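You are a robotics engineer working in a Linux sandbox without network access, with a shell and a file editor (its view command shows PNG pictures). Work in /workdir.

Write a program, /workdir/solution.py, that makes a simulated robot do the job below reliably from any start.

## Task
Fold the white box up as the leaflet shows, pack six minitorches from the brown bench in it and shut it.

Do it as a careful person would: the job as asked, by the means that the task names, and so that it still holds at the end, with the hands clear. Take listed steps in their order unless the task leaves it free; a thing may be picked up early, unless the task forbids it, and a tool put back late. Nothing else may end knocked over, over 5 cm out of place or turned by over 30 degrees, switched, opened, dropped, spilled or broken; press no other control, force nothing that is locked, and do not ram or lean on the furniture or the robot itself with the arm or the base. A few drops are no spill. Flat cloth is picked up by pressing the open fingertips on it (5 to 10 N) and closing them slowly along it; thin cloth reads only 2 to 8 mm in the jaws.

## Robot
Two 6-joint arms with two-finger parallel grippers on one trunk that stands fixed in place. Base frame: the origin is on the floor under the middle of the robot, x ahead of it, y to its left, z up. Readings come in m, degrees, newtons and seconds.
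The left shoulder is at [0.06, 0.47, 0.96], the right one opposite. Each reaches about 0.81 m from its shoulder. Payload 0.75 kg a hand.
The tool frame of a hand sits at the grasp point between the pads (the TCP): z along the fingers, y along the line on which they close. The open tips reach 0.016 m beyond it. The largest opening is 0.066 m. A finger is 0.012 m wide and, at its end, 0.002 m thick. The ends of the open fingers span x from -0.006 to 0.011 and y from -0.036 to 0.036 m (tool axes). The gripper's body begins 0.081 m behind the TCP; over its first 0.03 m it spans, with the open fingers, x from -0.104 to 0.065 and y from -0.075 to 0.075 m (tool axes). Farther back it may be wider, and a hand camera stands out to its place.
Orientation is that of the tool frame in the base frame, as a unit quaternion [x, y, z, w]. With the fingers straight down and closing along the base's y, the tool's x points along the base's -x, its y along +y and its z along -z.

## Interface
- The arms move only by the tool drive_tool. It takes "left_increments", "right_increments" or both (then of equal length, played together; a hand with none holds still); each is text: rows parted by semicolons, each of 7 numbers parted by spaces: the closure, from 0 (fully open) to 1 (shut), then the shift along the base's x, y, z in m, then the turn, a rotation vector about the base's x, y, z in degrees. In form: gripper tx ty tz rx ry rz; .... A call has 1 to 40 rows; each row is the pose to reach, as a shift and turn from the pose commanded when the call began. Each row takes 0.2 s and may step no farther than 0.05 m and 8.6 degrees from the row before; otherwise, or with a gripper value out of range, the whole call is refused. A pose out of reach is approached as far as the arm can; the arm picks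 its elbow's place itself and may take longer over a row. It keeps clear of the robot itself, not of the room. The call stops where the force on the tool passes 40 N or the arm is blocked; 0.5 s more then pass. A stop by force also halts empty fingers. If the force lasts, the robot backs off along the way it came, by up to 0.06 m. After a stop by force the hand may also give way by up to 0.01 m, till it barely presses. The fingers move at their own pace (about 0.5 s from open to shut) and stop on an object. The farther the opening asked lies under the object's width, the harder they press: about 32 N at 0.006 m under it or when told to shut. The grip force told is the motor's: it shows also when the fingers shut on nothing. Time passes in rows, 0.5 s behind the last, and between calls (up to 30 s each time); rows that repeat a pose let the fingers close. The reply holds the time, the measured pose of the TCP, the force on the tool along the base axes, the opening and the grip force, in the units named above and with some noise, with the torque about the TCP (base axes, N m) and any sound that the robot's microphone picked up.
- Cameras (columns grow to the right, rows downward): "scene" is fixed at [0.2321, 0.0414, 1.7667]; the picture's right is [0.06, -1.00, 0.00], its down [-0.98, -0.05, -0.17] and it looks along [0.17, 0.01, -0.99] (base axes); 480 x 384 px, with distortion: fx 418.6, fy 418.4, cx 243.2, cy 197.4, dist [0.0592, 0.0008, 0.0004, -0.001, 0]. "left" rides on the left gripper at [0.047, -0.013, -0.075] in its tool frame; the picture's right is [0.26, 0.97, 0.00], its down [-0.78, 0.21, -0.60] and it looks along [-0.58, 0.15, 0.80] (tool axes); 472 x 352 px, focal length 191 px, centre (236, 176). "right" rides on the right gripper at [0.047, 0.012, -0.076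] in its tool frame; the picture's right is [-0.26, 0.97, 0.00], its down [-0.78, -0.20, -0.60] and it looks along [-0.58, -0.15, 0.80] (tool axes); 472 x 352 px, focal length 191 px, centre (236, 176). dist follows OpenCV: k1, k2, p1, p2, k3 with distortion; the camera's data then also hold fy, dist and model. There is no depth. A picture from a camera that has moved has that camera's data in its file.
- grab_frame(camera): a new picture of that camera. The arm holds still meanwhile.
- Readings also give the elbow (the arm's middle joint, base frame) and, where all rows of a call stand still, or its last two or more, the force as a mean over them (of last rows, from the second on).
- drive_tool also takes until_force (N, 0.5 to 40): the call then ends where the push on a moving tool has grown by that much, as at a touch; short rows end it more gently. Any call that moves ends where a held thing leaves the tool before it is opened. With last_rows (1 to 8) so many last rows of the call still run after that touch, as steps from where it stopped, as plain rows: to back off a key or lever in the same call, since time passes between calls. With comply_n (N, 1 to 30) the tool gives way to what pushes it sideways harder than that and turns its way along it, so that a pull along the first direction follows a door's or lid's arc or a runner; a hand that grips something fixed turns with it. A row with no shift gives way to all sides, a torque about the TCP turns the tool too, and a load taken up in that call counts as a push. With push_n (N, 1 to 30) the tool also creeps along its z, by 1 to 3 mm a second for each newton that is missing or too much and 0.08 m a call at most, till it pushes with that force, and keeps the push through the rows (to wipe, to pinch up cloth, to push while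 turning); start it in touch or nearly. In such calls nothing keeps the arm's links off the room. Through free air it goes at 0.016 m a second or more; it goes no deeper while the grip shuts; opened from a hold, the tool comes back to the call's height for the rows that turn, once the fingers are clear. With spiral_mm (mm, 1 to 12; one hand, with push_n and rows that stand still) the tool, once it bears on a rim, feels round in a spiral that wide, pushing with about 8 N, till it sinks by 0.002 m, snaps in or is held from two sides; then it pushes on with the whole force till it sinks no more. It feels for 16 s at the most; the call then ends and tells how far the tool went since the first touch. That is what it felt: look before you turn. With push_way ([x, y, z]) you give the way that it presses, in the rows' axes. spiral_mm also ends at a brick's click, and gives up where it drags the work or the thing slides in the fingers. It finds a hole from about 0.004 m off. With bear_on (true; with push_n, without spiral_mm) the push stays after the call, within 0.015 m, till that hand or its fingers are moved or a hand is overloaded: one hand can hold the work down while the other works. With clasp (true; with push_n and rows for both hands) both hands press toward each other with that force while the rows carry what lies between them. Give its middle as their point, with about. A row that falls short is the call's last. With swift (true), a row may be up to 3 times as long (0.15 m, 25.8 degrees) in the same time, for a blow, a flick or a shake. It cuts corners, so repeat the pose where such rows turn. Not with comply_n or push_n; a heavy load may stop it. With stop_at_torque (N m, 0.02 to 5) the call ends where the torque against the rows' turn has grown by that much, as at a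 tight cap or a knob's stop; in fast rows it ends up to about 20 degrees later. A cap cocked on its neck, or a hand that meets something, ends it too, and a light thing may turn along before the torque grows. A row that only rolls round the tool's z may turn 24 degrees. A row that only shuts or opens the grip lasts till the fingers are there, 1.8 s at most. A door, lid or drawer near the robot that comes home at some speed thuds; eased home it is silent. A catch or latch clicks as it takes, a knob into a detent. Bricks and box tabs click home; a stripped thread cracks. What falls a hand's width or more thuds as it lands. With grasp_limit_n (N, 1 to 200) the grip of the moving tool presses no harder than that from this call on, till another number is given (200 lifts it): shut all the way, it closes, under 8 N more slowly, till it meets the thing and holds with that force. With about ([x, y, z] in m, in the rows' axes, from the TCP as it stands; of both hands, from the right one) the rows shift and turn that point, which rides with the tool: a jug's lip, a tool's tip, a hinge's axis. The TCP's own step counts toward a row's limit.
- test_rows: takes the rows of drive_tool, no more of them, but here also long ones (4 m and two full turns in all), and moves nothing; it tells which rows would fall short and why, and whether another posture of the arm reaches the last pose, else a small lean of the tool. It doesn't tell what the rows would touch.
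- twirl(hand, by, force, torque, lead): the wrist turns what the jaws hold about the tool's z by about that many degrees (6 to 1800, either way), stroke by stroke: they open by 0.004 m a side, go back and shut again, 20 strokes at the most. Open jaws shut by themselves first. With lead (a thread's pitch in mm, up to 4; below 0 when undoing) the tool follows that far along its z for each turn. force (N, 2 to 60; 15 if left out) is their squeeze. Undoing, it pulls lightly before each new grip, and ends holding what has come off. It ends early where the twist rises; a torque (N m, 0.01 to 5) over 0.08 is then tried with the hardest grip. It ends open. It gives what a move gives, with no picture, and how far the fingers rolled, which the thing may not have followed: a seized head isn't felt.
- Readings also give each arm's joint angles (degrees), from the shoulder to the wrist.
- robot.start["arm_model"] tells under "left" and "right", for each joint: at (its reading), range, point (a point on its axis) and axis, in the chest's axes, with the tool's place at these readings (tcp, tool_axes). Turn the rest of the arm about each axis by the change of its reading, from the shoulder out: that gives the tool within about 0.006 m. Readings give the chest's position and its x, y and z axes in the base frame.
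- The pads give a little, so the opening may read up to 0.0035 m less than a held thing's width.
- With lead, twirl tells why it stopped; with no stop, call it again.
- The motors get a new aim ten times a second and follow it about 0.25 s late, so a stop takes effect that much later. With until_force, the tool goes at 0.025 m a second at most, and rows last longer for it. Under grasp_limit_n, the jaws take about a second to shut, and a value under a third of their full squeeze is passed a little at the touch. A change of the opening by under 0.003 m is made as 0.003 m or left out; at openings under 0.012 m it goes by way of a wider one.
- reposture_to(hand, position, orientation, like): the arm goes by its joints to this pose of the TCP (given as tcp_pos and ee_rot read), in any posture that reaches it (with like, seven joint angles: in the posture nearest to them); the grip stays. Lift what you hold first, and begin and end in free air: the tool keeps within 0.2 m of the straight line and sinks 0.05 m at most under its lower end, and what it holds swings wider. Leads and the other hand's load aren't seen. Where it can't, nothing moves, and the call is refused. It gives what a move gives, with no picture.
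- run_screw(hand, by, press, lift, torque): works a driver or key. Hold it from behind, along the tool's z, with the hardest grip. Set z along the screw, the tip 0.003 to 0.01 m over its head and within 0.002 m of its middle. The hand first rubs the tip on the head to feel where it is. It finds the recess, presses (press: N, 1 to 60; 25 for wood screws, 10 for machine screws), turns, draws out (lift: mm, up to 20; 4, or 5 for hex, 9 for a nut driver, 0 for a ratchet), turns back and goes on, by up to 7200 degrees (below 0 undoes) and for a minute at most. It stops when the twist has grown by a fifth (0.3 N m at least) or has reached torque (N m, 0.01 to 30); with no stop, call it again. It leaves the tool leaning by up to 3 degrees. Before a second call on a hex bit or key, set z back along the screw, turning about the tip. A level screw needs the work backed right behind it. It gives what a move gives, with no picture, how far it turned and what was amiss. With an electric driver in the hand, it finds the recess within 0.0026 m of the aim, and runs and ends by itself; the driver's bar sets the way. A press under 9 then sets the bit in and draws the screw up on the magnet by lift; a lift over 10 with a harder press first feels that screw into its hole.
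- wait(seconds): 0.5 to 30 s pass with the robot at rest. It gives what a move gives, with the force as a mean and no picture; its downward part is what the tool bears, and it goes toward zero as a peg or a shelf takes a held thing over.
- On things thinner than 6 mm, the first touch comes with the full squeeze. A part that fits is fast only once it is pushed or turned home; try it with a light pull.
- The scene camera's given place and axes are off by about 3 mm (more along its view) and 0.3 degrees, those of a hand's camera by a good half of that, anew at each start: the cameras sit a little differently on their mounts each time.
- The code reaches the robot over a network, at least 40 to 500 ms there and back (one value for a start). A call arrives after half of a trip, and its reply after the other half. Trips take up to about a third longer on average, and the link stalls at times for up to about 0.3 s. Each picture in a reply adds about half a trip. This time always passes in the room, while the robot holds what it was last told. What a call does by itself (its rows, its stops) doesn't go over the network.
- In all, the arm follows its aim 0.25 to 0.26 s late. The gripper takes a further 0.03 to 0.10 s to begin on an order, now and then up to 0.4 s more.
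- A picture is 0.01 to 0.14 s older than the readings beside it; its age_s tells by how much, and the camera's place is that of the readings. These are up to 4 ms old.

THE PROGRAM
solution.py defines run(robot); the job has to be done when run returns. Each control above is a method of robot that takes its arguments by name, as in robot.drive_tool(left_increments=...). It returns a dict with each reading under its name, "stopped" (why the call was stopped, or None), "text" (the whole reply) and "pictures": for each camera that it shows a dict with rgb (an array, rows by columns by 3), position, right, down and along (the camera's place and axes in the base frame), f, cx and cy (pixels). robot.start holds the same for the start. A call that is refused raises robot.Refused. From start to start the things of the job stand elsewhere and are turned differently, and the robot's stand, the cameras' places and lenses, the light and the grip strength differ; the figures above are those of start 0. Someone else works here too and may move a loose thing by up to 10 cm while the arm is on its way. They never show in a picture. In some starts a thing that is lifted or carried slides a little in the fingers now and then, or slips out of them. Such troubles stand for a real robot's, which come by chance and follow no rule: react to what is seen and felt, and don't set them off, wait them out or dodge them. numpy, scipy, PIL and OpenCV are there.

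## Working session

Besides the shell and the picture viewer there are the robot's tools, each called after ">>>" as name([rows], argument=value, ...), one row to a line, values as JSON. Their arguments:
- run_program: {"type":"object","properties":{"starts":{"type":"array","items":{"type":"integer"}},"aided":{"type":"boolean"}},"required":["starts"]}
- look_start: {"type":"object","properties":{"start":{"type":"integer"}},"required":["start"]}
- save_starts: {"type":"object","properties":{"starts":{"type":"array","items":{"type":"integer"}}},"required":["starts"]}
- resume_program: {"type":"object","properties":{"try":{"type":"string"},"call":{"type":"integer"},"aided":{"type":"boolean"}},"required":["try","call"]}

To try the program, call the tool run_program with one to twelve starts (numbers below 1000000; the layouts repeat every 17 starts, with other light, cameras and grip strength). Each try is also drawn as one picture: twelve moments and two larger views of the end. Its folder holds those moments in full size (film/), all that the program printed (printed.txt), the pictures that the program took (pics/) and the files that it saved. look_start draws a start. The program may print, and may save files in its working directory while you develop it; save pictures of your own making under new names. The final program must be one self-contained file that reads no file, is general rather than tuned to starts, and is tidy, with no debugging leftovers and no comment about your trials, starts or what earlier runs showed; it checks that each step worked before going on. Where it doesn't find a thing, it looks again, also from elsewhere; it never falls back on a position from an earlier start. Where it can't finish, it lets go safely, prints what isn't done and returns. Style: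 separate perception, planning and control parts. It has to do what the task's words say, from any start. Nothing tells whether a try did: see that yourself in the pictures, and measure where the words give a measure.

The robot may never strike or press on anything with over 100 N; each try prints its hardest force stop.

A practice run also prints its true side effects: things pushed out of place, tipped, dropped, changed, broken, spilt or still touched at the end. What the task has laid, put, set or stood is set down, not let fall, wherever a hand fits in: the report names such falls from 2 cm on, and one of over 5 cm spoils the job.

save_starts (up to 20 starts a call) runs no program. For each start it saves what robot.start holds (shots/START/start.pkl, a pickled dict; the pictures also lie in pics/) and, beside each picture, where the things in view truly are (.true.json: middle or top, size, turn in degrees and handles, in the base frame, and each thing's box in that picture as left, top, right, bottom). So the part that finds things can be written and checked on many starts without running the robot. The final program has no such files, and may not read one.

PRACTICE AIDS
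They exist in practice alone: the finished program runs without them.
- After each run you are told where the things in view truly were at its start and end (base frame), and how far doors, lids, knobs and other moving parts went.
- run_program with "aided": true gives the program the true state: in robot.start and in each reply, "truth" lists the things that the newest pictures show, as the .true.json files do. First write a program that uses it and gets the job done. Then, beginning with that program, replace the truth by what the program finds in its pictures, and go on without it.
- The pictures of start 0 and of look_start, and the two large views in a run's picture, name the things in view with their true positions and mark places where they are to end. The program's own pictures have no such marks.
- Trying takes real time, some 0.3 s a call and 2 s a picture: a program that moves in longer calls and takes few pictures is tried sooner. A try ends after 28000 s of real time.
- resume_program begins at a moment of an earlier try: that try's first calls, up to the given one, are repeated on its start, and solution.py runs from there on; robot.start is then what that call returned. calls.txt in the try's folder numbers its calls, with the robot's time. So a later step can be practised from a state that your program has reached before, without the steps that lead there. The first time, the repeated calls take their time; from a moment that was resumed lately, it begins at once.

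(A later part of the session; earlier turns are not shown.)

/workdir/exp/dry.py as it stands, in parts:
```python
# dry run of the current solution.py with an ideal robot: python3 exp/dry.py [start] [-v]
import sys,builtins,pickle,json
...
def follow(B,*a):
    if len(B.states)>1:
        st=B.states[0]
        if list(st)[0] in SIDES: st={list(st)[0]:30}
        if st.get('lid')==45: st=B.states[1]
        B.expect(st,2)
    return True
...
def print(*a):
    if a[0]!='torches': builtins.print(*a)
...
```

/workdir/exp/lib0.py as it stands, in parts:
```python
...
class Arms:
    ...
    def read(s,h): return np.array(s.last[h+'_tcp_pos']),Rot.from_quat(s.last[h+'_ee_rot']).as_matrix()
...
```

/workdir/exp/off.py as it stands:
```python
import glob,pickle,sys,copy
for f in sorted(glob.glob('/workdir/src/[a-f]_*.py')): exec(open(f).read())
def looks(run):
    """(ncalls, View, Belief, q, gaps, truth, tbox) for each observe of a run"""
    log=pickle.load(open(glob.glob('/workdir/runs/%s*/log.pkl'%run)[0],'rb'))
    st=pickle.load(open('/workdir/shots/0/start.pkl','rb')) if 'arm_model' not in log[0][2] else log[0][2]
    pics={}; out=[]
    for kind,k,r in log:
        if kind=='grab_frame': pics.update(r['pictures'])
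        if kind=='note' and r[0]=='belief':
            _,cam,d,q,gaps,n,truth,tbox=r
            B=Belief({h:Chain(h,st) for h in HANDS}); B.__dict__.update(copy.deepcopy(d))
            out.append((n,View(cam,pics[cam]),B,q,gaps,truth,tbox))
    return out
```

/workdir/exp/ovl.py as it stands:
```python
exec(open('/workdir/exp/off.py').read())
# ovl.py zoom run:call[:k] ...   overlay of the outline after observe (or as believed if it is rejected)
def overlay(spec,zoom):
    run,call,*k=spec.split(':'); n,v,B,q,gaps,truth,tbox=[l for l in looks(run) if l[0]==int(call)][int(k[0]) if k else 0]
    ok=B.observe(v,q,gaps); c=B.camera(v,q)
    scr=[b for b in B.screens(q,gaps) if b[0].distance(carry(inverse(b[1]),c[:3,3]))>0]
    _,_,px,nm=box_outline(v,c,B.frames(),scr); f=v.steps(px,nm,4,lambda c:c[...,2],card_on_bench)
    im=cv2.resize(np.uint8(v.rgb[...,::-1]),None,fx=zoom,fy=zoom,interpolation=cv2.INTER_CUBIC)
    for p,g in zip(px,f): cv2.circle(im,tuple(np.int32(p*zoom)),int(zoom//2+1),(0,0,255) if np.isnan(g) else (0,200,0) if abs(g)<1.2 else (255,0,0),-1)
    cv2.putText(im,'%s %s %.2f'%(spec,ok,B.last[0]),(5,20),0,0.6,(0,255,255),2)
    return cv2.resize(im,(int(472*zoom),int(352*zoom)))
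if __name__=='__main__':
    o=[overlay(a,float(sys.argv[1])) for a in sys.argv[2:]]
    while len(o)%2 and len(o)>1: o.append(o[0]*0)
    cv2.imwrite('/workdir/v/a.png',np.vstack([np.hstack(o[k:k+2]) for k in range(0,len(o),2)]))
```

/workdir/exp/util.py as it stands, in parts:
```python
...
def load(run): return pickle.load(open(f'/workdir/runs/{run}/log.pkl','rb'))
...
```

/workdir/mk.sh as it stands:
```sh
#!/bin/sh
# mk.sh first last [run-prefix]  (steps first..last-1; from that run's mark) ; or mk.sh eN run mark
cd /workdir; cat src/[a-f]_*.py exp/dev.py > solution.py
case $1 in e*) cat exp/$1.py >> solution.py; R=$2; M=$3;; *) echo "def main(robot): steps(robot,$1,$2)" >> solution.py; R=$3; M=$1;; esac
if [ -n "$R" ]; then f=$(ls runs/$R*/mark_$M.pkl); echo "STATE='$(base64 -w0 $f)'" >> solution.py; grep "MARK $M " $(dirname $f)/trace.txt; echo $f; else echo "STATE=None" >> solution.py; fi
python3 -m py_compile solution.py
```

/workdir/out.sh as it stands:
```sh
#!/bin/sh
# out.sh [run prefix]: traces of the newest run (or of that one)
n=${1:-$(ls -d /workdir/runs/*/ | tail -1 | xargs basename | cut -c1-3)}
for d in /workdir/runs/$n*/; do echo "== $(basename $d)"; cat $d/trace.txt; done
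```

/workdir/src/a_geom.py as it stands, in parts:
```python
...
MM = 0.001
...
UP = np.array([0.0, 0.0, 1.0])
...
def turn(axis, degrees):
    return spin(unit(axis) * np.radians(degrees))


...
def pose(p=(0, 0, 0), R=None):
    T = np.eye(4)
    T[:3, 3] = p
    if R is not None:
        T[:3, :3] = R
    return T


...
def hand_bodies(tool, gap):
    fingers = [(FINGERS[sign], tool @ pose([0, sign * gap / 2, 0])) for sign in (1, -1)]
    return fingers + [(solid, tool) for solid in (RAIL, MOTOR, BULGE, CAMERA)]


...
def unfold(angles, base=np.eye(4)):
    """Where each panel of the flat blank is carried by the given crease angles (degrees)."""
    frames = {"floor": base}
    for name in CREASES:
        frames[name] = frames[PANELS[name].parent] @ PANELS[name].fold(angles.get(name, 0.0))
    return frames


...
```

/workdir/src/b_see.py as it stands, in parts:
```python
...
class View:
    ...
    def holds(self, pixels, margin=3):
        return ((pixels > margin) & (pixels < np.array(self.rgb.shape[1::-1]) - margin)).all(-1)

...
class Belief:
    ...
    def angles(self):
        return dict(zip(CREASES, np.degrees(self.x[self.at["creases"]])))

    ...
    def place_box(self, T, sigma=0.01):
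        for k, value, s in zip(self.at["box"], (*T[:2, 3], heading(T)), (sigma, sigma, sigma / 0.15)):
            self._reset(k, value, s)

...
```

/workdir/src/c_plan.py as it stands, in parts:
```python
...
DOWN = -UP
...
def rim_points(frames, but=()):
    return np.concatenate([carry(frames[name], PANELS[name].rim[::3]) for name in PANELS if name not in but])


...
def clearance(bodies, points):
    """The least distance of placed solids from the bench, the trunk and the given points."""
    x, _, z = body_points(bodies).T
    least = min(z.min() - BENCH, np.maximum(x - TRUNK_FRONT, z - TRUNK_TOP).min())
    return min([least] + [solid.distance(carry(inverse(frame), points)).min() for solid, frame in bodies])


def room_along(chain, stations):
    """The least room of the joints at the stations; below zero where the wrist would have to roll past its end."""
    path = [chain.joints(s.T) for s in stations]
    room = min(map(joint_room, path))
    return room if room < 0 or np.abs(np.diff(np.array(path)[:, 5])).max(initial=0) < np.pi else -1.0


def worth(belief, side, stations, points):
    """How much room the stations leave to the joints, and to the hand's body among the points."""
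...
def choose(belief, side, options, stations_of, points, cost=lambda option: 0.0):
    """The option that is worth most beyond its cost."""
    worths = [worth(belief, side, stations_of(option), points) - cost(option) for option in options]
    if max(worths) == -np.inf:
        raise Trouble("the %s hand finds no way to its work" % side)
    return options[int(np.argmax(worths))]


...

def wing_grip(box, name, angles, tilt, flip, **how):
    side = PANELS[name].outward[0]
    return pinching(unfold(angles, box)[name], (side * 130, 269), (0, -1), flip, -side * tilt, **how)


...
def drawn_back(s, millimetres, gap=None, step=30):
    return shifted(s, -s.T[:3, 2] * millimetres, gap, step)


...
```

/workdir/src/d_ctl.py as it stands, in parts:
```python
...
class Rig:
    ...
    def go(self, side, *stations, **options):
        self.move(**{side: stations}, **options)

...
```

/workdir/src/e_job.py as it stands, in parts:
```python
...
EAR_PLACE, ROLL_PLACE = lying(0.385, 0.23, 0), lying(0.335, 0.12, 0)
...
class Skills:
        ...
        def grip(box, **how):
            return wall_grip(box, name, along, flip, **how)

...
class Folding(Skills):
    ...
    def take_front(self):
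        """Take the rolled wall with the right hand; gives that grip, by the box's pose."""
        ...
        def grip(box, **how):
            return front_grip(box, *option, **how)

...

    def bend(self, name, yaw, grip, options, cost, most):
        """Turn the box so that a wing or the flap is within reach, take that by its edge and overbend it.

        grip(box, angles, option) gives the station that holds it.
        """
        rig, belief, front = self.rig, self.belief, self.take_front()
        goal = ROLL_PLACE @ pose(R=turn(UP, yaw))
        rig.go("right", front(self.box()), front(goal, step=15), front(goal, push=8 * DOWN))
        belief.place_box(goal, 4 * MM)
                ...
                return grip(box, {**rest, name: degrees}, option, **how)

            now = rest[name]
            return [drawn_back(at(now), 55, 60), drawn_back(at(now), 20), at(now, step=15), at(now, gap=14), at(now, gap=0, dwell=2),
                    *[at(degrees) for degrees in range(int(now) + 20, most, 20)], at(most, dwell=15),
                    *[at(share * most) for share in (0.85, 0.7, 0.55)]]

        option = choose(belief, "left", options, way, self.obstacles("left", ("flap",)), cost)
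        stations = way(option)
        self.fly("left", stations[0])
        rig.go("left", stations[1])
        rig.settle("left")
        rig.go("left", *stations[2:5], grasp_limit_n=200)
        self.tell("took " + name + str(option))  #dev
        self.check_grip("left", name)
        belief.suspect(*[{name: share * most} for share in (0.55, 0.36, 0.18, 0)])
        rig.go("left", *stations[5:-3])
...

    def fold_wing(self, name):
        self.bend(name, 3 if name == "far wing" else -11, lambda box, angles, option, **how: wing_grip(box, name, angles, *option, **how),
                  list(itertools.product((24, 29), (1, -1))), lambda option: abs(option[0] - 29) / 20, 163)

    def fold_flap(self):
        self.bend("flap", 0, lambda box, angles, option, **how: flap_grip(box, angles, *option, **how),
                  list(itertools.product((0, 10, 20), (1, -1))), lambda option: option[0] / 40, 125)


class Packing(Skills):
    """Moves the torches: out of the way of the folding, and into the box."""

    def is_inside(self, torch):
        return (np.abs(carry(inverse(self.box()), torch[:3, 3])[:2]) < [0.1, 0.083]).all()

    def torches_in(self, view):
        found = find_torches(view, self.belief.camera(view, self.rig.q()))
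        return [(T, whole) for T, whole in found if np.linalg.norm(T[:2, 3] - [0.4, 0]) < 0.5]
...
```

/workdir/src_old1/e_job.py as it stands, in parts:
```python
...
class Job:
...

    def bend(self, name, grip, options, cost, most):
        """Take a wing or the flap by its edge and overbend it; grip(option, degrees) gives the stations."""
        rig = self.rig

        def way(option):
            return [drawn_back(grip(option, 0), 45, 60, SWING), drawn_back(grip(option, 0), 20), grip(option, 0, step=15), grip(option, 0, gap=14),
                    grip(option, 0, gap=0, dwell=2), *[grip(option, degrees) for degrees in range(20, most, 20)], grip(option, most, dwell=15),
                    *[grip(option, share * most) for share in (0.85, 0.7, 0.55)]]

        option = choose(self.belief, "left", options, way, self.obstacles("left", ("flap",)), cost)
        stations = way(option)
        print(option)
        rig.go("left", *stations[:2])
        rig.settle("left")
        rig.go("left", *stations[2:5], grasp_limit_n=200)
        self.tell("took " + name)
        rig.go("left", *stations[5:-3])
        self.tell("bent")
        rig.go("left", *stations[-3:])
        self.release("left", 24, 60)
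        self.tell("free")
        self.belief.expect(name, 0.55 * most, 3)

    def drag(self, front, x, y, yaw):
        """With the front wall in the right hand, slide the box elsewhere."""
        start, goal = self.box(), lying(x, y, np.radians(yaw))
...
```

```bash
cd /workdir && cat >> exp/off.py <<'EOF'
def rig_at(run,name):
    d,*_=pickle.load(open(glob.glob('/workdir/runs/%s*/mark_%s.pkl'%(run,name))[0],'rb'))
    def make(c,d): o=c.__new__(c); o.__dict__.update(d); return o
    arms={h:make(Arm,a|{'chain':make(Chain,a['chain'])}) for h,a in d['arms'].items()}
    return make(Rig,d|{'arms':arms,'belief':make(Belief,d['belief']|{'chains':{h:a.chain for h,a in arms.items()}})})
np.set_printoptions(precision=2,suppress=True,linewidth=200)
EOF
cat > /tmp/t.py <<'EOF'
exec(open('/workdir/exp/off.py').read())
rig=rig_at('059_start3','10'); B=rig.belief; ch=B.chains['left']
for name in ('near wing','far wing'):
  for back,lid in ((34,0),(38,7),(30,-2)):
    print(name,back,lid)
    for yaw in (-25,-18,-11,-4,3,10):
        box=ROLL_PLACE@pose(R=turn(UP,yaw)); rest={**B.angles(),'back':back,'lid':lid,name:0}
        pts=rim_points(unfold(rest,box),('flap',)); o=[]
        for tilt in (17,24,29,35):
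          best=(-9,0,0)
          for flip in (1,-1):
            at=lambda d: wing_grip(box,name,{**rest,name:d},tilt,flip)
            S=[drawn_back(at(0),55,60)]+[at(d) for d in range(0,163,20)]+[at(163)]
            j=room_along(ch,S); c=min(clearance(hand_bodies(s.T,0)[2:],pts) for s in S)
            best=max(best,(j,c,flip))
          o.append('t%d j%.2f c%.0f f%d'%(tilt,best[0],best[1]*1000,best[2]))
        print('   yaw',yaw,' | '.join(o))
EOF
python3 /tmp/t.py; python3 exp/ovl.py 1.6 059_start3:216:0 059_start3:216:1 059_start3:249 059_start3:207
```

```text
near wing 34 0
   yaw -25 t17 j0.46 c29 f-1 | t24 j0.43 c21 f-1 | t29 j0.42 c15 f-1 | t35 j0.38 c10 f-1
   yaw -18 t17 j0.53 c29 f-1 | t24 j0.46 c21 f-1 | t29 j0.39 c15 f-1 | t35 j0.31 c6 f-1
   yaw -11 t17 j0.36 c6 f-1 | t24 j0.28 c-5 f-1 | t29 j0.21 c-12 f-1 | t35 j0.14 c-19 f-1
   yaw -4 t17 j0.19 c-12 f-1 | t24 j0.10 c-17 f-1 | t29 j0.04 c-26 f-1 | t35 j-1.00 c-37 f-1
   yaw 3 t17 j-1.00 c-38 f-1 | t24 j-1.00 c-44 f-1 | t29 j-1.00 c-47 f-1 | t35 j-1.00 c-52 f-1
   yaw 10 t17 j-1.00 c-40 f-1 | t24 j-1.00 c-44 f-1 | t29 j-1.00 c-47 f-1 | t35 j-1.00 c-52 f-1
near wing 38 7
   yaw -25 t17 j0.48 c29 f-1 | t24 j0.45 c21 f-1 | t29 j0.43 c15 f-1 | t35 j0.41 c10 f-1
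   yaw -18 t17 j0.49 c29 f-1 | t24 j0.41 c21 f-1 | t29 j0.34 c15 f-1 | t35 j0.27 c10 f-1
   yaw -11 t17 j0.32 c26 f-1 | t24 j0.24 c18 f-1 | t29 j0.17 c12 f-1 | t35 j0.10 c5 f-1
   yaw -4 t17 j0.16 c4 f-1 | t24 j0.08 c-1 f-1 | t29 j0.02 c-5 f-1 | t35 j-1.00 c-11 f-1
   yaw 3 t17 j0.03 c4 f-1 | t24 j-1.00 c-1 f-1 | t29 j-1.00 c-5 f-1 | t35 j-1.00 c-11 f-1
   yaw 10 t17 j-1.00 c4 f-1 | t24 j-1.00 c-1 f-1 | t29 j-1.00 c-5 f-1 | t35 j-1.00 c-11 f-1
near wing 30 -2
   yaw -25 t17 j0.45 c29 f-1 | t24 j0.42 c21 f-1 | t29 j0.40 c15 f-1 | t35 j0.35 c10 f-1
   yaw -18 t17 j0.52 c29 f-1 | t24 j0.49 c21 f-1 | t29 j0.44 c15 f-1 | t35 j0.36 c3 f-1
   yaw -11 t17 j0.41 c1 f-1 | t24 j0.32 c-12 f-1 | t29 j0.25 c-18 f-1 | t35 j0.18 c-25 f-1
   yaw -4 t17 j0.22 c-32 f-1 | t24 j0.13 c-37 f-1 | t29 j0.07 c-42 f-1 | t35 j-1.00 c-49 f-1
   yaw 3 t17 j0.04 c-50 f-1 | t24 j-1.00 c-56 f-1 | t29 j-1.00 c-63 f-1 | t35 j-1.00 c-70 f-1
   yaw 10 t17 j-1.00 c-67 f-1 | t24 j-1.00 c-70 f-1 | t29 j-1.00 c-73 f-1 | t35 j-1.00 c-76 f-1
far wing 34 0
   yaw -25 t17 j-1.00 c36 f-1 | t24 j-1.00 c27 f-1 | t29 j-1.00 c23 f-1 | t35 j-1.00 c19 f-1
   yaw -18 t17 j-1.00 c36 f-1 | t24 j-1.00 c27 f-1 | t29 j-1.00 c23 f-1 | t35 j-1.00 c19 f-1
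   yaw -11 t17 j0.19 c30 f1 | t24 j0.05 c19 f1 | t29 j-1.00 c23 f-1 | t35 j-1.00 c19 f-1
   yaw -4 t17 j0.31 c30 f1 | t24 j0.24 c19 f1 | t29 j0.17 c12 f1 | t35 j0.02 c12 f1
   yaw 3 t17 j0.40 c30 f1 | t24 j0.35 c19 f1 | t29 j0.31 c12 f1 | t35 j0.22 c12 f1
   yaw 10 t17 j0.48 c30 f1 | t24 j0.41 c19 f1 | t29 j0.35 c12 f1 | t35 j0.22 c12 f1
far wing 38 7
   yaw -25 t17 j-1.00 c36 f-1 | t24 j-1.00 c27 f-1 | t29 j-1.00 c23 f-1 | t35 j-1.00 c19 f-1
   yaw -18 t17 j0.00 c30 f1 | t24 j-1.00 c27 f-1 | t29 j-1.00 c23 f-1 | t35 j-1.00 c19 f-1
   yaw -11 t17 j0.20 c30 f1 | t24 j0.10 c19 f1 | t29 j-1.00 c23 f-1 | t35 j-1.00 c19 f-1
   yaw -4 t17 j0.26 c30 f1 | t24 j0.20 c19 f1 | t29 j0.15 c12 f1 | t35 j0.05 c12 f1
   yaw 3 t17 j0.29 c30 f1 | t24 j0.24 c19 f1 | t29 j0.21 c12 f1 | t35 j0.17 c12 f1
   yaw 10 t17 j0.32 c30 f1 | t24 j0.27 c19 f1 | t29 j0.20 c12 f1 | t35 j0.07 c12 f1
far wing 30 -2
   yaw -25 t17 j-1.00 c36 f-1 | t24 j-1.00 c27 f-1 | t29 j-1.00 c23 f-1 | t35 j-1.00 c19 f-1
   yaw -18 t17 j-1.00 c36 f-1 | t24 j-1.00 c27 f-1 | t29 j-1.00 c23 f-1 | t35 j-1.00 c19 f-1
   yaw -11 t17 j0.13 c30 f1 | t24 j-0.07 c19 f1 | t29 j-1.00 c23 f-1 | t35 j-1.00 c19 f-1
   yaw -4 t17 j0.29 c30 f1 | t24 j0.21 c19 f1 | t29 j0.12 c12 f1 | t35 j-0.02 c12 f1
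   yaw 3 t17 j0.39 c30 f1 | t24 j0.34 c19 f1 | t29 j0.30 c12 f1 | t35 j0.19 c12 f1
   yaw 10 t17 j0.48 c30 f1 | t24 j0.40 c19 f1 | t29 j0.35 c12 f1 | t35 j0.28 c12 f1
```

View /workdir/v/a.png

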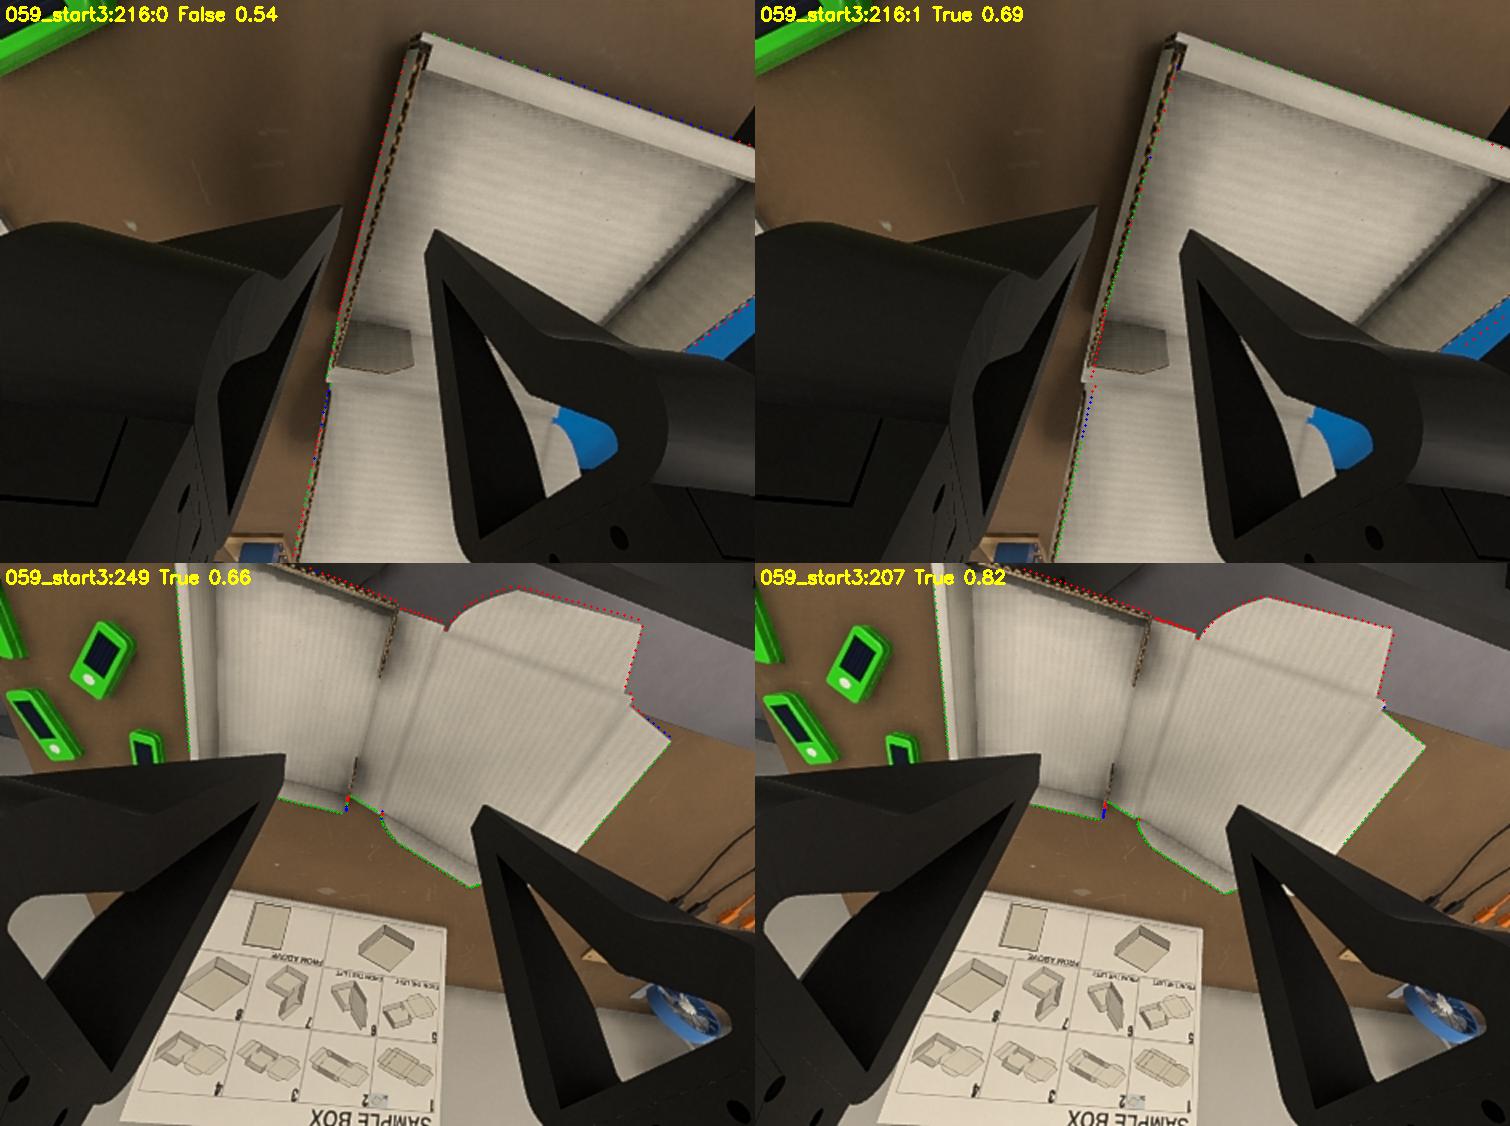

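```bash
cd /workdir && cat > exp/sub.py <<'EOF'
def sub(f,a,b):
    f='/workdir/src/'+f if not f.startswith(('/','exp')) else f
    s=open(f).read(); assert s.count(a)==1,(f,a[:60],s.count(a)); open(f,'w').write(s.replace(a,b))
def between(f,a,b,new):
    f='/workdir/src/'+f; s=open(f).read(); i=s.index(a); j=s.index(b,i); open(f,'w').write(s[:i]+new+s[j:])
EOF
python3 - <<'EOF'
exec(open('exp/sub.py').read())
between('e_job.py','    def bend(self, name, yaw','        stations = way(option)','''    def bend(self, name, grip, options, cost, most):
        """Turn the box so that a wing or the flap is within reach, take that by its edge and overbend it.

        An option is (the box's turn, the hand's tilt, its flip); grip(box, angles, tilt, flip) gives the station that holds.
        """
        rig, belief, front = self.rig, self.belief, self.take_front()
        rest = belief.angles()

        def place(option):
            return ROLL_PLACE @ pose(R=turn(UP, option[0]))

        def way(option):
            def at(degrees, **how):
                return grip(place(option), {**rest, name: degrees}, *option[1:], **how)

            now = rest[name]
            return [drawn_back(at(now), 55, 60), drawn_back(at(now), 20), at(now, step=15), at(now, gap=14), at(now, gap=0, dwell=2),
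                    *[at(degrees) for degrees in range(int(now) + 20, most, 20)], at(most, dwell=15),
                    *[at(share * most) for share in (0.85, 0.7, 0.55)]]

        option = choose(belief, "left", options, way, lambda option: rim_points(unfold(rest, place(option)), ("flap",)), cost)
        goal = place(option)
        rig.go("right", front(self.box()), front(goal, step=15), front(goal, push=8 * DOWN))
        belief.place_box(goal, 4 * MM)
''')
between('e_job.py','    def fold_wing(self','class Packing','''    def fold_wing(self, name):
        turns = (3, 7) if name == "far wing" else (-11, -14, -17, -20)
        self.bend(name, functools.partial(wing_grip, name), list(itertools.product(turns, (24, 29), (1, -1))),
                  lambda option: abs(option[0]) / 10 + abs(option[1] - 29) / 10, 163)

    def fold_flap(self):
        self.bend("flap", flap_grip, list(itertools.product((0,), (0, 10, 20), (1, -1))), lambda option: option[1] / 40, 125)


''')
sub('c_plan.py','def wing_grip(box, name, angles','def wing_grip(name, box, angles')
sub('c_plan.py','''    """The option that is worth most beyond its cost."""
    worths = [worth(belief, side, stations_of(option), points) - cost(option) for option in options]
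''','''    """The option that is worth most beyond its cost; the points to keep clear of may depend on it."""
    worths = [worth(belief, side, stations_of(option), points(option) if callable(points) else points) - cost(option) for option in options]
''')
sub('exp/dry.py',"if st.get('lid')==45: st=B.states[1]","if st.get('lid')==45: st=B.states[1]\n        if st.get('back')==38: st={'back':34,'lid':0}")
EOF
./mk.sh 0 99 && python3 exp/dry.py 3 -v | grep -E "far [0-9]|took|STEP|CLEAR|BIG|mishap" | tail -24; ./mk.sh 10 99 059_start3
```

```text
took near back ear
      far 483 time 236
STEP 5 fold in the near front ear 0s
took near front ear
      far 503 time 271
STEP 6 make room for the box 0s
      far 194 time 278
STEP 7 fold up the front wall and roll it 0s
      far 533 time 352
STEP 8 raise the back wall and the lid 0s
      far 407 time 388
STEP 9 fold in the far wing 0s
took far wing(3, 29, 1)
      far 535 time 437
STEP 10 fold in the near wing 0s
took near wing(-17, 29, -1)
      far 435 time 483
STEP 11 fold in the flap 0s
took flap(0, 0, -1)
      far 393 time 525
STEP 12 pack six torches 0s
      far 598 time 776
STEP 13 shut the box 0s
      far 412 time 827
MARK 10 207
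runs/059_start3/mark_10.pkl
```

>>> resume_program(try="059_start3", call=207, aided=true)

```text
start 3: the program ran to its end; ended at 1065 s after 213 calls; force stops 0; side effects: none; picture: runs/060_start3/film.png
truly, at the start (base frame, m): white box middle [0.459, 0.229, 0.741], turned 20.0 degrees; minitorch middle [0.586, 0.016, 0.749], turned 21.0 degrees; white box inside top [0.458, 0.231, 0.743], turned 20.0 degrees; minitorch middle [0.451, -0.039, 0.749], turned -2.0 degrees; minitorch middle [0.349, -0.066, 0.749], turned -33.0 degrees; minitorch middle [0.308, 0.018, 0.749], turned 11.0 degrees; minitorch middle [0.435, -0.143, 0.749], turned 19.0 degrees; minitorch middle [0.593, -0.092, 0.749], turned 11.0 degrees; white box left front ear middle [0.38, 0.08, 0.741], turned to -0.0 degrees (shut 90.0, open 0.0); white box left side middle [0.341, 0.186, 0.741], turned to 0.0 degrees (shut 90.0, open 0.0); white box inner wall middle [0.516, 0.075, 0.741], turned to -0.0 degrees (shut 90.0, open 0.0); white box wall top middle [0.507, 0.1, 0.741], turned to -0.0 degrees (shut 90.0, open 0.0); white box left back ear middle [0.303, 0.289, 0.741], turned to 0.0 degrees (shut 90.0, open 0.0); white box front wall middle [0.498, 0.126, 0.741], turned to -0.0 degrees (shut 90.0, open 0.0); white box back wall middle [0.421, 0.333, 0.741], turned to -0.0 degrees (shut 90.0, open 0.0); white box left lid wing middle [0.274, 0.395, 0.741], turned to 0.0 degrees (shut 90.0, open 0.0)
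truly, at the end (base frame, m): white box middle [0.338, 0.122, 0.741], turned 0.0 degrees; white box inside top [0.338, 0.124, 0.743], turned 0.0 degrees; white box back wall middle [0.339, 0.209, 0.766], turned to 87.4 degrees (shut 90.0, open 0.0)
truly, parts that move: white box left front ear turns from 90 (shut) to 0 (open) degrees: -0 at the start, -0 to 89.6 on the way, 89.6 at the end; white box left side turns from 90 (shut) to 0 (open) degrees: 0 at the start, 0 to 89.5 on the way, 89.5 at the end; white box inner wall turns from 90 (shut) to 0 (open) degrees: -0 at the start, -0 to 92.4 on the way, 91.9 at the end; white box wall top turns from 90 (shut) to 0 (open) degrees: -0 at the start, -0 to 89.6 on the way, 87.3 at the end; white box left back ear turns from 90 (shut) to 0 (open) degrees: 0 at the start, 0 to 92.6 on the way, 89.4 at the end; white box front wall turns from 90 (shut) to 0 (open) degrees: -0 at the start, -0 to 89.8 on the way, 89.4 at the end; white box back wall turns from 90 (shut) to 0 (open) degrees: -0 at the start, -0 to 90.6 on the way, 87.4 at the end; white box left lid wing turns from 90 (shut) to 0 (open) degrees: 0 at the start, -0.7 to 158 on the way, 88.7 at the end
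A mishap (pack six torches): the box is not where it was.
A mishap (shut the box): the box is not where it was.
The end
```

```bash
cd /workdir && ./out.sh | cut -c1-200
```

```text
== 060_start3
MARK 10 207
STEP 10 fold in the near wing 555s
  see#209 right ok 0.95 x3  d(-3 -1 -0) back34/36 NBE89/91 FBE95/91 FW90
#210 565s front held r[-11 -81  14] e[-1  2  0] g8.3/33 F4 | 341 122 741 y0 t0 NS89 inner92 ridge89 NBE91 front90 back35 FBE91 FS90
#216 577s took near wing(-17, 29, -1) l[-129  237  105] e[ 1  1 -1] g1.8/33 F-0 r[ -9 -84  14] e[ 1 -1  0] g8.3/32 F14 | 339 119 741 y-16 t0 NS89 inner92 ridge89 front90 flap-6 FS90
#218 588s bent l[-65 232 114] e[1 1 0] g2.2/33 F2 r[ -9 -84  14] e[ 1 -1  0] g8.3/33 F13 | 339 119 742 y-16 t0 NS89 inner92 ridge89 front90 NW158 flap-18 FS90
  see#225 left ok 0.82 x0  d(-4 -1 -0) back33/35 NBE89/91 NW90/89 FBE95/91 FW90/89
MARK 11 225
STEP 11 fold in the flap 606s
  see#227 right ok 1.00 x1  d(-3 -1 0) back33/35 NBE89/91 NW90 FBE95/91 FW90
#228 617s front held r[-11 -83  14] e[-1  1  0] g8.3/33 F3 | 341 120 742 y0 t0 NS89 inner92 ridge88 NBE91 front90 back35 FBE91 FS90
#234 629s took flap(0, 0, -1) l[  1 275 126] e[1 0 1] g1.9/33 F4 r[ -9 -84  14] e[ 1 -1  0] g8.3/34 F11 | 340 120 741 y0 t0 NS89 inner92 ridge88 front90 NW89 flap-2 FS90
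#235 637s bent l[  0 247 127] e[0 0 0] g1.8/33 F3 r[ -9 -84  14] e[ 1 -1  0] g8.3/33 F11 | 340 120 741 y0 t0 NS89 inner92 ridge88 front90 NW89 flap124 lid2 FW89
  see#242 left ok 0.61 x0  d(-4 -1 -0) back33/33 flap69/69 NBE89/91 NW90/89 FBE95/91 FW90/89
MARK 12 242
STEP 12 pack six torches 653s
  see#243 left ok 0.61 x1  d(-4 -1 -0) back33/33 flap73/69 NBE89/91 NW90/89 FBE95/91 FW90/89
torches [(256, -213, 12), (99, -264, 18), (249, -105, 21), (-4, -281, 0), (114, -160, -1), (12, -188, -33)]
#251 669s gripped (15, 1) 7 False l[ 122 -161   11] e[ 3 -1  2] g28.3/34 F5 | 341 122 741 y0 t0 NS89 inner92 ridge87 NBE91 front89 back33 FBE91 FS90
#252 672s carried l[45 43 74] e[-1 -1  0] g28.3/33 F-4 | 341 122 741 y0 t0 NS89 inner92 ridge87 NBE91 front89 back33 FBE91 FS90
  see#253 left BAD 0.50 x3  d(-4 -1 -0) back33/33 flap73 NBE89/91 NW90 FBE95/91 FW90
  see#253 left BAD 0.53 x3  d(-4 -1 -0) back33/33 flap73 NBE89/91 NW90 FBE95/91 FW90
  see#254 left BAD 0.49 x4  d(-4 -1 -0) back33/33 flap73 NBE89/91 NW90 FBE95/91 FW90
  see#254 left BAD 0.49 x4  d(-4 -1 -0) back33/33 flap73 NBE89/91 NW90 FBE95/91 FW90
#257 680s laid l[ 119 -158    5] e[ 0  2 -2] g37.4/0 F4 | 341 122 741 y0 t0 NS89 inner92 ridge87 front89 back33 FBE91 FS90 FFE90
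A mishap (pack six torches): the box is not where it was.
  see#261 left ok 0.61 x0  d(-4 -1 -0) back33/33 flap73/69 NBE89/91 NW90/89 FBE95/91 FW90/89
  see#262 left BAD 0.25 x4  d(-4 -1 -0) back33/33 flap73/69 NBE89/91 NW90/89 FBE95/91 FW90/89
  see#262 left BAD 0.59 x0  d(-4 -1 -0) back33/33 flap73/69 NBE89/91 NW90/89 FBE95/91 FW90/89
  see#262 left BAD 0.59 x0  d(-4 -5 -0) back33/33 flap73/69 NBE89/91 NW90/89 FBE95/91 FW90/89
  see#264 scene ok 0.95 x0  d(-3 -1 -0) back32/33 flap73/69 NBE89/91 NW90/89 FBE95 FW90/89
torches [(255, -213, 12), (97, -264, 18), (248, -105, 22), (-5, -281, 0), (111, -160, -2), (11, -188, -33)]
#272 712s gripped (15, 1) 7 False l[ 115 -159    6] e[-1  1 -2] g28.7/32 F1 | 341 122 741 y0 t0 NS89 inner92 ridge87 NBE91 front89 back33 FBE91 FS90
#273 716s carried l[45 43 74] e[-1 -1  1] g28.7/32 F-4 | 341 122 741 y0 t0 inner92 ridge87 NBE91 front89 back33 FW89 FBE91 FS90
  see#274 left BAD 0.52 x3  d(-3 -1 -0) back32/33 flap73 NBE89/91 NW90 FBE95/91 FW90
  see#274 left BAD 0.57 x4  d(-3 -1 -0) back32/33 flap73 NBE89/91 NW90 FBE95/91 FW90
  see#275 left BAD 0.49 x4  d(-3 -1 -0) back32/33 flap73 NBE89/91 NW90 FBE95/91 FW90
  see#275 left BAD 0.51 x5  d(-3 -1 -0) back32/33 flap73 NBE89/91 NW90 FBE95/91 FW90
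#277 721s laid l[45 46  7] e[-1  2 -2] g37.7/0 F3 | 341 122 741 y0 t0 inner92 ridge87 NBE91 front89 back33 FBE91 FS90 FFE90
  see#280 left ok 0.63 x0  d(-4 -1 -0) back32/33 flap73/69 NBE89/91 NW90/89 FBE95/91 FW90/89
torches [(44, 43, 0), (256, -212, 12), (99, -264, 18), (249, -104, 22), (-3, -281, 0), (12, -188, -33)]
#286 744s gripped (15, -1) 0 False l[  17 -188    7] e[0 2 0] g27.6/33 F6 | 341 122 741 y0 t0 NS89 inner92 ridge87 NBE91 front89 back33 FBE91 FS90
#287 750s carried l[-46  43  74] e[ 0 -1  0] g27.6/33 F-5 | 341 122 741 y0 t0 NS89 inner92 ridge87 NBE91 front89 back33 NW89 FBE91
  see#288 left ok 0.67 x0  d(-4 -0 -0) back32/33 flap73 NBE89/91 NW90/89 FBE95/91 FW90
#290 754s laid l[-45  44   9] e[1 0 1] g36.8/0 F3 | 341 122 741 y0 t0 NS89 inner92 ridge87 NBE91 front89 back33 FBE91 FS90
  see#293 left ok 0.61 x0  d(-4 -0 -0) back32/33 flap73/69 NBE89/91 NW90/89 FBE95/91 FW90/89
torches [(-40, 43, 0), (45, 43, 1), (256, -213, 12), (99, -264, 18), (249, -105, 22), (-4, -282, 0)]
#299 779s gripped (-44, 1) 14 True r[ 254 -103   13] e[-1  1  1] g28.0/33 F2 | 341 122 741 y0 t0 inner92 ridge87 front89 NW89 flap69 FBE91 FS90
#300 782s carried r[  37 -169   37] e[0 1 1] g28.0/33 F-7 | 341 122 741 y0 t0 NS89 inner92 ridge87 NBE91 front89 flap69 FBE91 FS90
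#303 787s laid r[  37 -170    9] e[0 0 1] g37.2/0 F4 | 341 122 741 y0 t0 NS89 inner92 ridge87 NBE91 front89 flap69 FBE91 FS90
  see#307 left ok 0.61 x1  d(-4 -0 -0) back32/33 flap73/69 NBE89/91 NW90/89 FBE95/91 FW90/89
torches [(-39, 43, 0), (45, 42, 1), (256, -213, 12), (98, -264, 18), (-4, -282, 0), (32, -171, 29)]
#313 812s gripped (0, -1) -7 False l[  32 -171    7] e[-1  0  0] g28.4/33 F4 | 341 122 741 y0 t0 NS89 inner92 ridge87 NBE91 front89 back33 FBE91 FS90
#314 815s carried l[41  2 75] e[ 0 -1  1] g28.4/32 F-3 | 341 122 741 y0 t0 NS89 inner92 ridge87 NBE91 front89 back33 FBE91 FS90
  see#315 left ok 0.68 x2  d(-3 -0 -0) back32/33 flap73 NBE89/91 NW90 FBE95/91 FW90
#317 820s laid l[40  5  8] e[-1  2 -1] g37.2/0 F2 | 341 122 741 y0 t0 inner92 ridge87 NBE91 front89 back33 FBE91 FS90 FFE90
  see#320 left ok 0.61 x0  d(-3 -0 -0) back32/33 flap73/69 NBE89/91 NW90/89 FBE95/91 FW90/89
torches [(-40, 43, 0), (44, 4, -1), (44, 43, 2), (256, -213, 12), (98, -264, 18), (-4, -282, 2)]
#326 840s gripped (-15, 1) 0 False r[ 102 -264    7] e[ 0 -1  0] g27.6/33 F4 | 341 122 741 y0 t0 NS89 inner92 ridge87 front89 NW89 flap69 FS90
#327 844s carried r[-37   1  77] e[-1 -2  0] g27.6/33 F1 | 341 122 741 y0 t0 NS89 inner92 ridge87 NBE91 front89 back33 FBE91 FS90
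  see#328 right ok 0.85 x2  d(-3 -1 -0) back32/33 flap73 NBE89/91 NW90 FBE95 FW90
#332 851s laid r[-37   1   9] e[-1 -1 -3] g36.8/0 F3 | 341 122 741 y0 t0 NFE90 NS89 inner92 ridge87 NBE91 front89 back33 FS90
  see#336 left BAD 0.59 x0  d(-3 -1 -0) back32/33 flap73/69 NBE89/91 NW90/89 FBE95/91 FW90/89
  see#336 left BAD 0.59 x0  d(-3 -1 -0) back32/33 flap73/69 NBE89/91 NW90/89 FBE95/91 FW90/89
  see#336 left BAD 0.59 x0  d(-7 -1 -0) back32/33 flap73/69 NBE89/91 NW90/89 FBE95/91 FW90/89
  see#338 scene ok 0.93 x0  d(-3 -1 0) back32/33 flap73/69 NBE89/91 NW90/89 FBE95 FW90/89
torches [(-42, 1, 0), (-40, 44, -1), (43, 4, 1), (44, 43, 1), (254, -214, 11), (-6, -281, 1)]
#346 885s gripped (0, 1) 0 False r[  -7 -281    5] e[0 0 0] g27.4/33 F3 | 341 122 741 y0 t0 NS89 inner92 ridge87 front89 NW89 flap69 FS90
#347 887s carried r[ -11 -142   33] e[-2 -1  0] g27.4/33 F2 | 341 122 741 y0 t0 NS89 inner92 ridge87 NBE91 front89 flap69 FBE91 FS90
#351 893s laid r[  -9 -143    2] e[-1 -2 -2] g36.6/0 F2 | 341 122 741 y0 t0 NS89 inner92 ridge87 NBE91 front89 flap69 FBE91 FS90
  see#355 left BAD 0.58 x0  d(-3 -1 0) back32/33 flap73/69 NBE89/91 NW90/89 FBE95/91 FW90/89
  see#355 left BAD 0.58 x0  d(-3 -1 0) back32/33 flap73/69 NBE89/91 NW90/89 FBE95/91 FW90/89
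  see#355 left BAD 0.58 x0  d(5 -1 0) back32/33 flap73/69 NBE89/91 NW90/89 FBE95/91 FW90/89
  see#357 scene ok 0.93 x0  d(-3 -1 0) back32/33 flap73/69 NBE89/91 NW90/89 FBE95 FW90/89
torches [(-43, 2, -1), (-40, 43, 0), (43, 4, 1), (44, 43, 1), (254, -213, 11), (-9, -143, -1)]
#365 925s gripped (0, 1) 0 False l[ -10 -142    4] e[-1  1 -1] g27.4/33 F4 | 341 122 741 y0 t0 NS89 inner92 ridge87 NBE91 front89 back33 FBE91 FS90
#366 928s carried l[ 44 -37  72] e[3 1 0] g27.4/33 F-4 | 341 122 741 y0 t0 NS89 inner92 ridge87 NBE91 front89 back33 FBE91 FS90
  see#367 left BAD 0.59 x1  d(-3 -1 0) back32/33 flap73 NBE89 NW90 FBE95/91 FW90
  see#367 left BAD 0.54 x0  d(-3 -1 0) back32/33 flap73 NBE89 NW90 FBE95/91 FW90
  see#368 left ok 0.68 x0  d(1 -0 -0) back32/33 flap73 NBE89 NW90 FBE95/91 FW90
#370 933s laid l[ 41 -37   6] e[ 0  1 -1] g36.6/0 F2 | 341 122 741 y0 t0 NS89 inner92 ridge87 front89 back33 FBE91 FS90 FFE90
  see#373 left BAD 0.59 x3  d(1 -0 -0) back32/33 flap73/69 NBE89/91 NW90/89 FBE95/91 FW90/89
  see#373 left BAD 0.59 x0  d(1 -0 -0) back32/33 flap73/69 NBE89/91 NW90/89 FBE95/91 FW90/89
  see#373 left ok 0.60 x0  d(-3 -1 -0) back32/33 flap73/69 NBE89/91 NW90/89 FBE95/91 FW90/89
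torches [(-42, 1, -1), (-40, 43, 0), (46, -39, 0), (43, 5, -1), (44, 43, 1), (255, -213, 12)]
#381 956s gripped (-15, 1) 14 False r[ 259 -212    7] e[-1  0 -3] g29.5/31 F4 | 341 122 741 y0 t0 inner92 ridge87 front89 NW89 flap69 FBE91 FS90
#382 961s carried r[-38 -38  74] e[-2  0  0] g29.3/31 F0 | 341 122 741 y0 t0 NS89 inner92 ridge87 NBE91 front89 back33 FBE91 FS90
  see#383 right ok 0.77 x0  d(-3 -1 -0) back32/33 flap73 NBE89/91 NW90 FBE95 FW90
#386 966s laid r[-38 -39  10] e[-2 -1  1] g38.2/0 F6 | 341 121 741 y0 t0 NFE90 NS89 inner92 ridge87 NBE91 front89 back33 FS90
  see#390 left ok 0.61 x3  d(-2 0 -0) back32/33 flap73/69 NBE89/91 NW90/89 FBE95/91 FW90/89
torches [(-42, -43, 0), (-42, 1, -1), (-40, 43, 0), (45, -39, 0), (42, 5, 1), (44, 43, 2)]
  see#391 left BAD 0.58 x1  d(-2 0 -0) back32/33 flap73/69 NBE89/91 NW90/89 FBE95/91 FW90/89
  see#391 left ok 0.60 x0  d(-3 0 0) back32/33 flap73/69 NBE89/91 NW90/89 FBE95/91 FW90/89
MARK 13 391
STEP 13 shut the box 978s
  see#394 right BAD 0.38 x2  d(-3 0 0) back32 flap73/69 NBE89 NW90/89 FBE95 FW90/89
  see#394 right BAD 0.55 x0  d(-3 0 0) back32 flap73/69 NBE89 NW90/89 FBE95 FW90/89
  see#395 right BAD 0.38 x3  d(-3 0 0) back32 flap73/69 NBE89 NW90/89 FBE95 FW90/89
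  see#395 right BAD 0.35 x2  d(-3 0 0) back32 flap73/69 NBE89 NW90/89 FBE95 FW90/89
A mishap (shut the box): the box is not where it was.
  see#400 left BAD 0.56 x0  d(-3 0 0) back32/33 flap73/69 NBE89/91 NW90/89 FBE95/91 FW90/89
  see#400 left BAD 0.56 x0  d(-3 0 0) back32/33 flap73/69 NBE89/91 NW90/89 FBE95/91 FW90/89
  see#400 left BAD 0.56 x0  d(5 0 0) back32/33 flap73/69 NBE89/91 NW90/89 FBE95/91 FW90/89
  see#402 scene ok 0.91 x0  d(-2 -1 0) back32/33 flap73/69 NBE89/91 NW90/89 FBE95 FW90/89
  see#405 right BAD 0.35 x1  d(-2 -1 0) back32 flap73/69 NBE89 NW90/89 FBE95 FW90/89
  see#405 right BAD 0.41 x0  d(-2 -1 0) back32 flap73/69 NBE89 NW90/89 FBE95 FW90/89
  see#406 right BAD 0.35 x0  d(-2 -1 0) back32 flap73/69 NBE89 NW90/89 FBE95 FW90/89
  see#406 right BAD 0.35 x0  d(-2 -1 0) back32 flap73/69 NBE89 NW90/89 FBE95 FW90/89
#407 1022s horn l[  2 266 124] e[ 1  0 -1] g0.0/26 F3 r[ -2 -82  37] e[-2 -1 -2] g20.7/1 F6 | 340 120 741 y0 t0 NS89 inner92 ridge87 front89 flap69 FW89 FS90
#408 1029s up l[ 2 73 67] e[ 2 -2  3] g66.0/0 F6 r[ -3 -83  33] e[-3 -2 -6] g20.4/0 F2 | 340 117 741 y0 t0 inner92 ridge87 NBE91 front89 back90 lid42 FW89 FBE91
#410 1033s behind l[ 2 71 60] e[ 2  3 -1] g66.0/0 F5 r[  -1 -146  138] e[-1  1  1] g64.3/0 F-4 | 340 117 741 y0 t0 ridge87 NBE91 back91 NW89 flap68 lid51 FW89 FBE91
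#411 1037s low l[ 1 69 59] e[ 1  2 -2] g65.9/0 F4 r[ -1 -80  84] e[-1  0  2] g64.4/0 F2 | 340 117 741 y0 t0 inner92 ridge87 NBE91 front89 back90 flap68 lid71 FBE91
#412 1040s pushed l[ 1 69 59] e[ 1  2 -2] g66.0/0 F5 r[ -3 -59  83] e[-3  2  3] g25.2/1 F-4 | 338 122 741 y0 t0 inner92 ridge87 NBE89 front89 back86 flap98 lid79 FBE89
#413 1041s in l[ 1 69 59] e[ 1  2 -2] g66.0/0 F3 r[ -2 -63  70] e[-2  1  1] g22.5/1 F4 | 338 122 741 y0 t0 inner92 ridge87 NBE89 front89 back86 flap93 lid84 FBE89
#414 1046s pressed l[ 1 69 59] e[ 1  1 -2] g65.9/0 F3 r[ -4 -92  39] e[-4 -4 -6] g52.8/1 F5 | 338 122 741 y0 t0 inner92 ridge87 NBE93 front89 back90 flap88 lid92 FBE90
  see#419 left ok 0.82 x0 [0.41, 0.82, 0.35, 0.37, 0.55, 0.18] d(5 0 -0) back88/87 lid92/94 flap73 NBE89/89 NW90/89 FBE95/89 FW90/89
MARK end 419
The end
```

View /workdir/runs/060_start3/film.png

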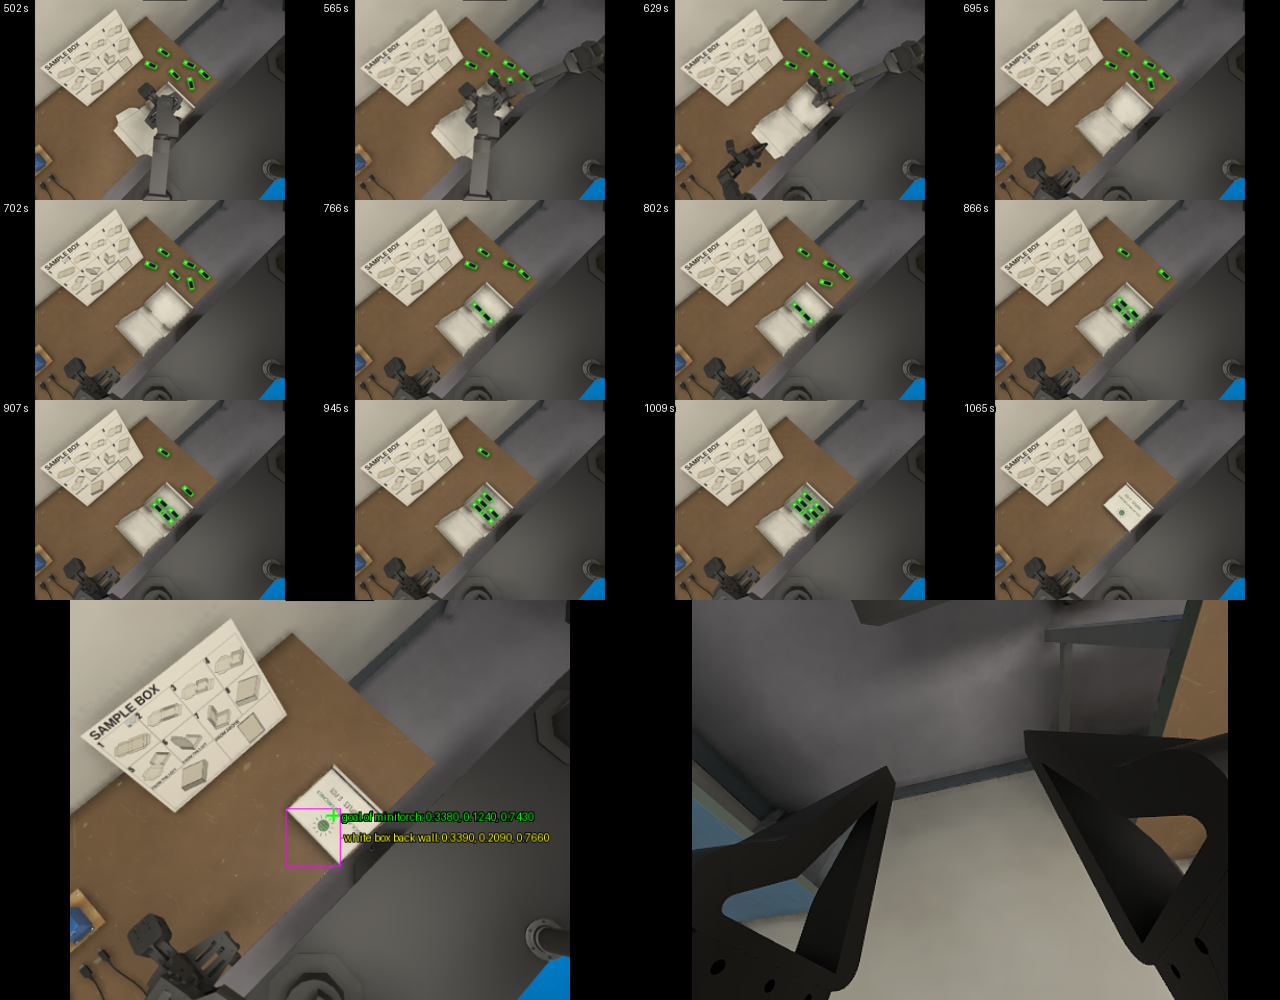

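```bash
cd /workdir && python3 exp/ovl.py 1.6 060_start3:253 060_start3:390 060_start3:394 060_start3:419
```

```text
(no output)
```

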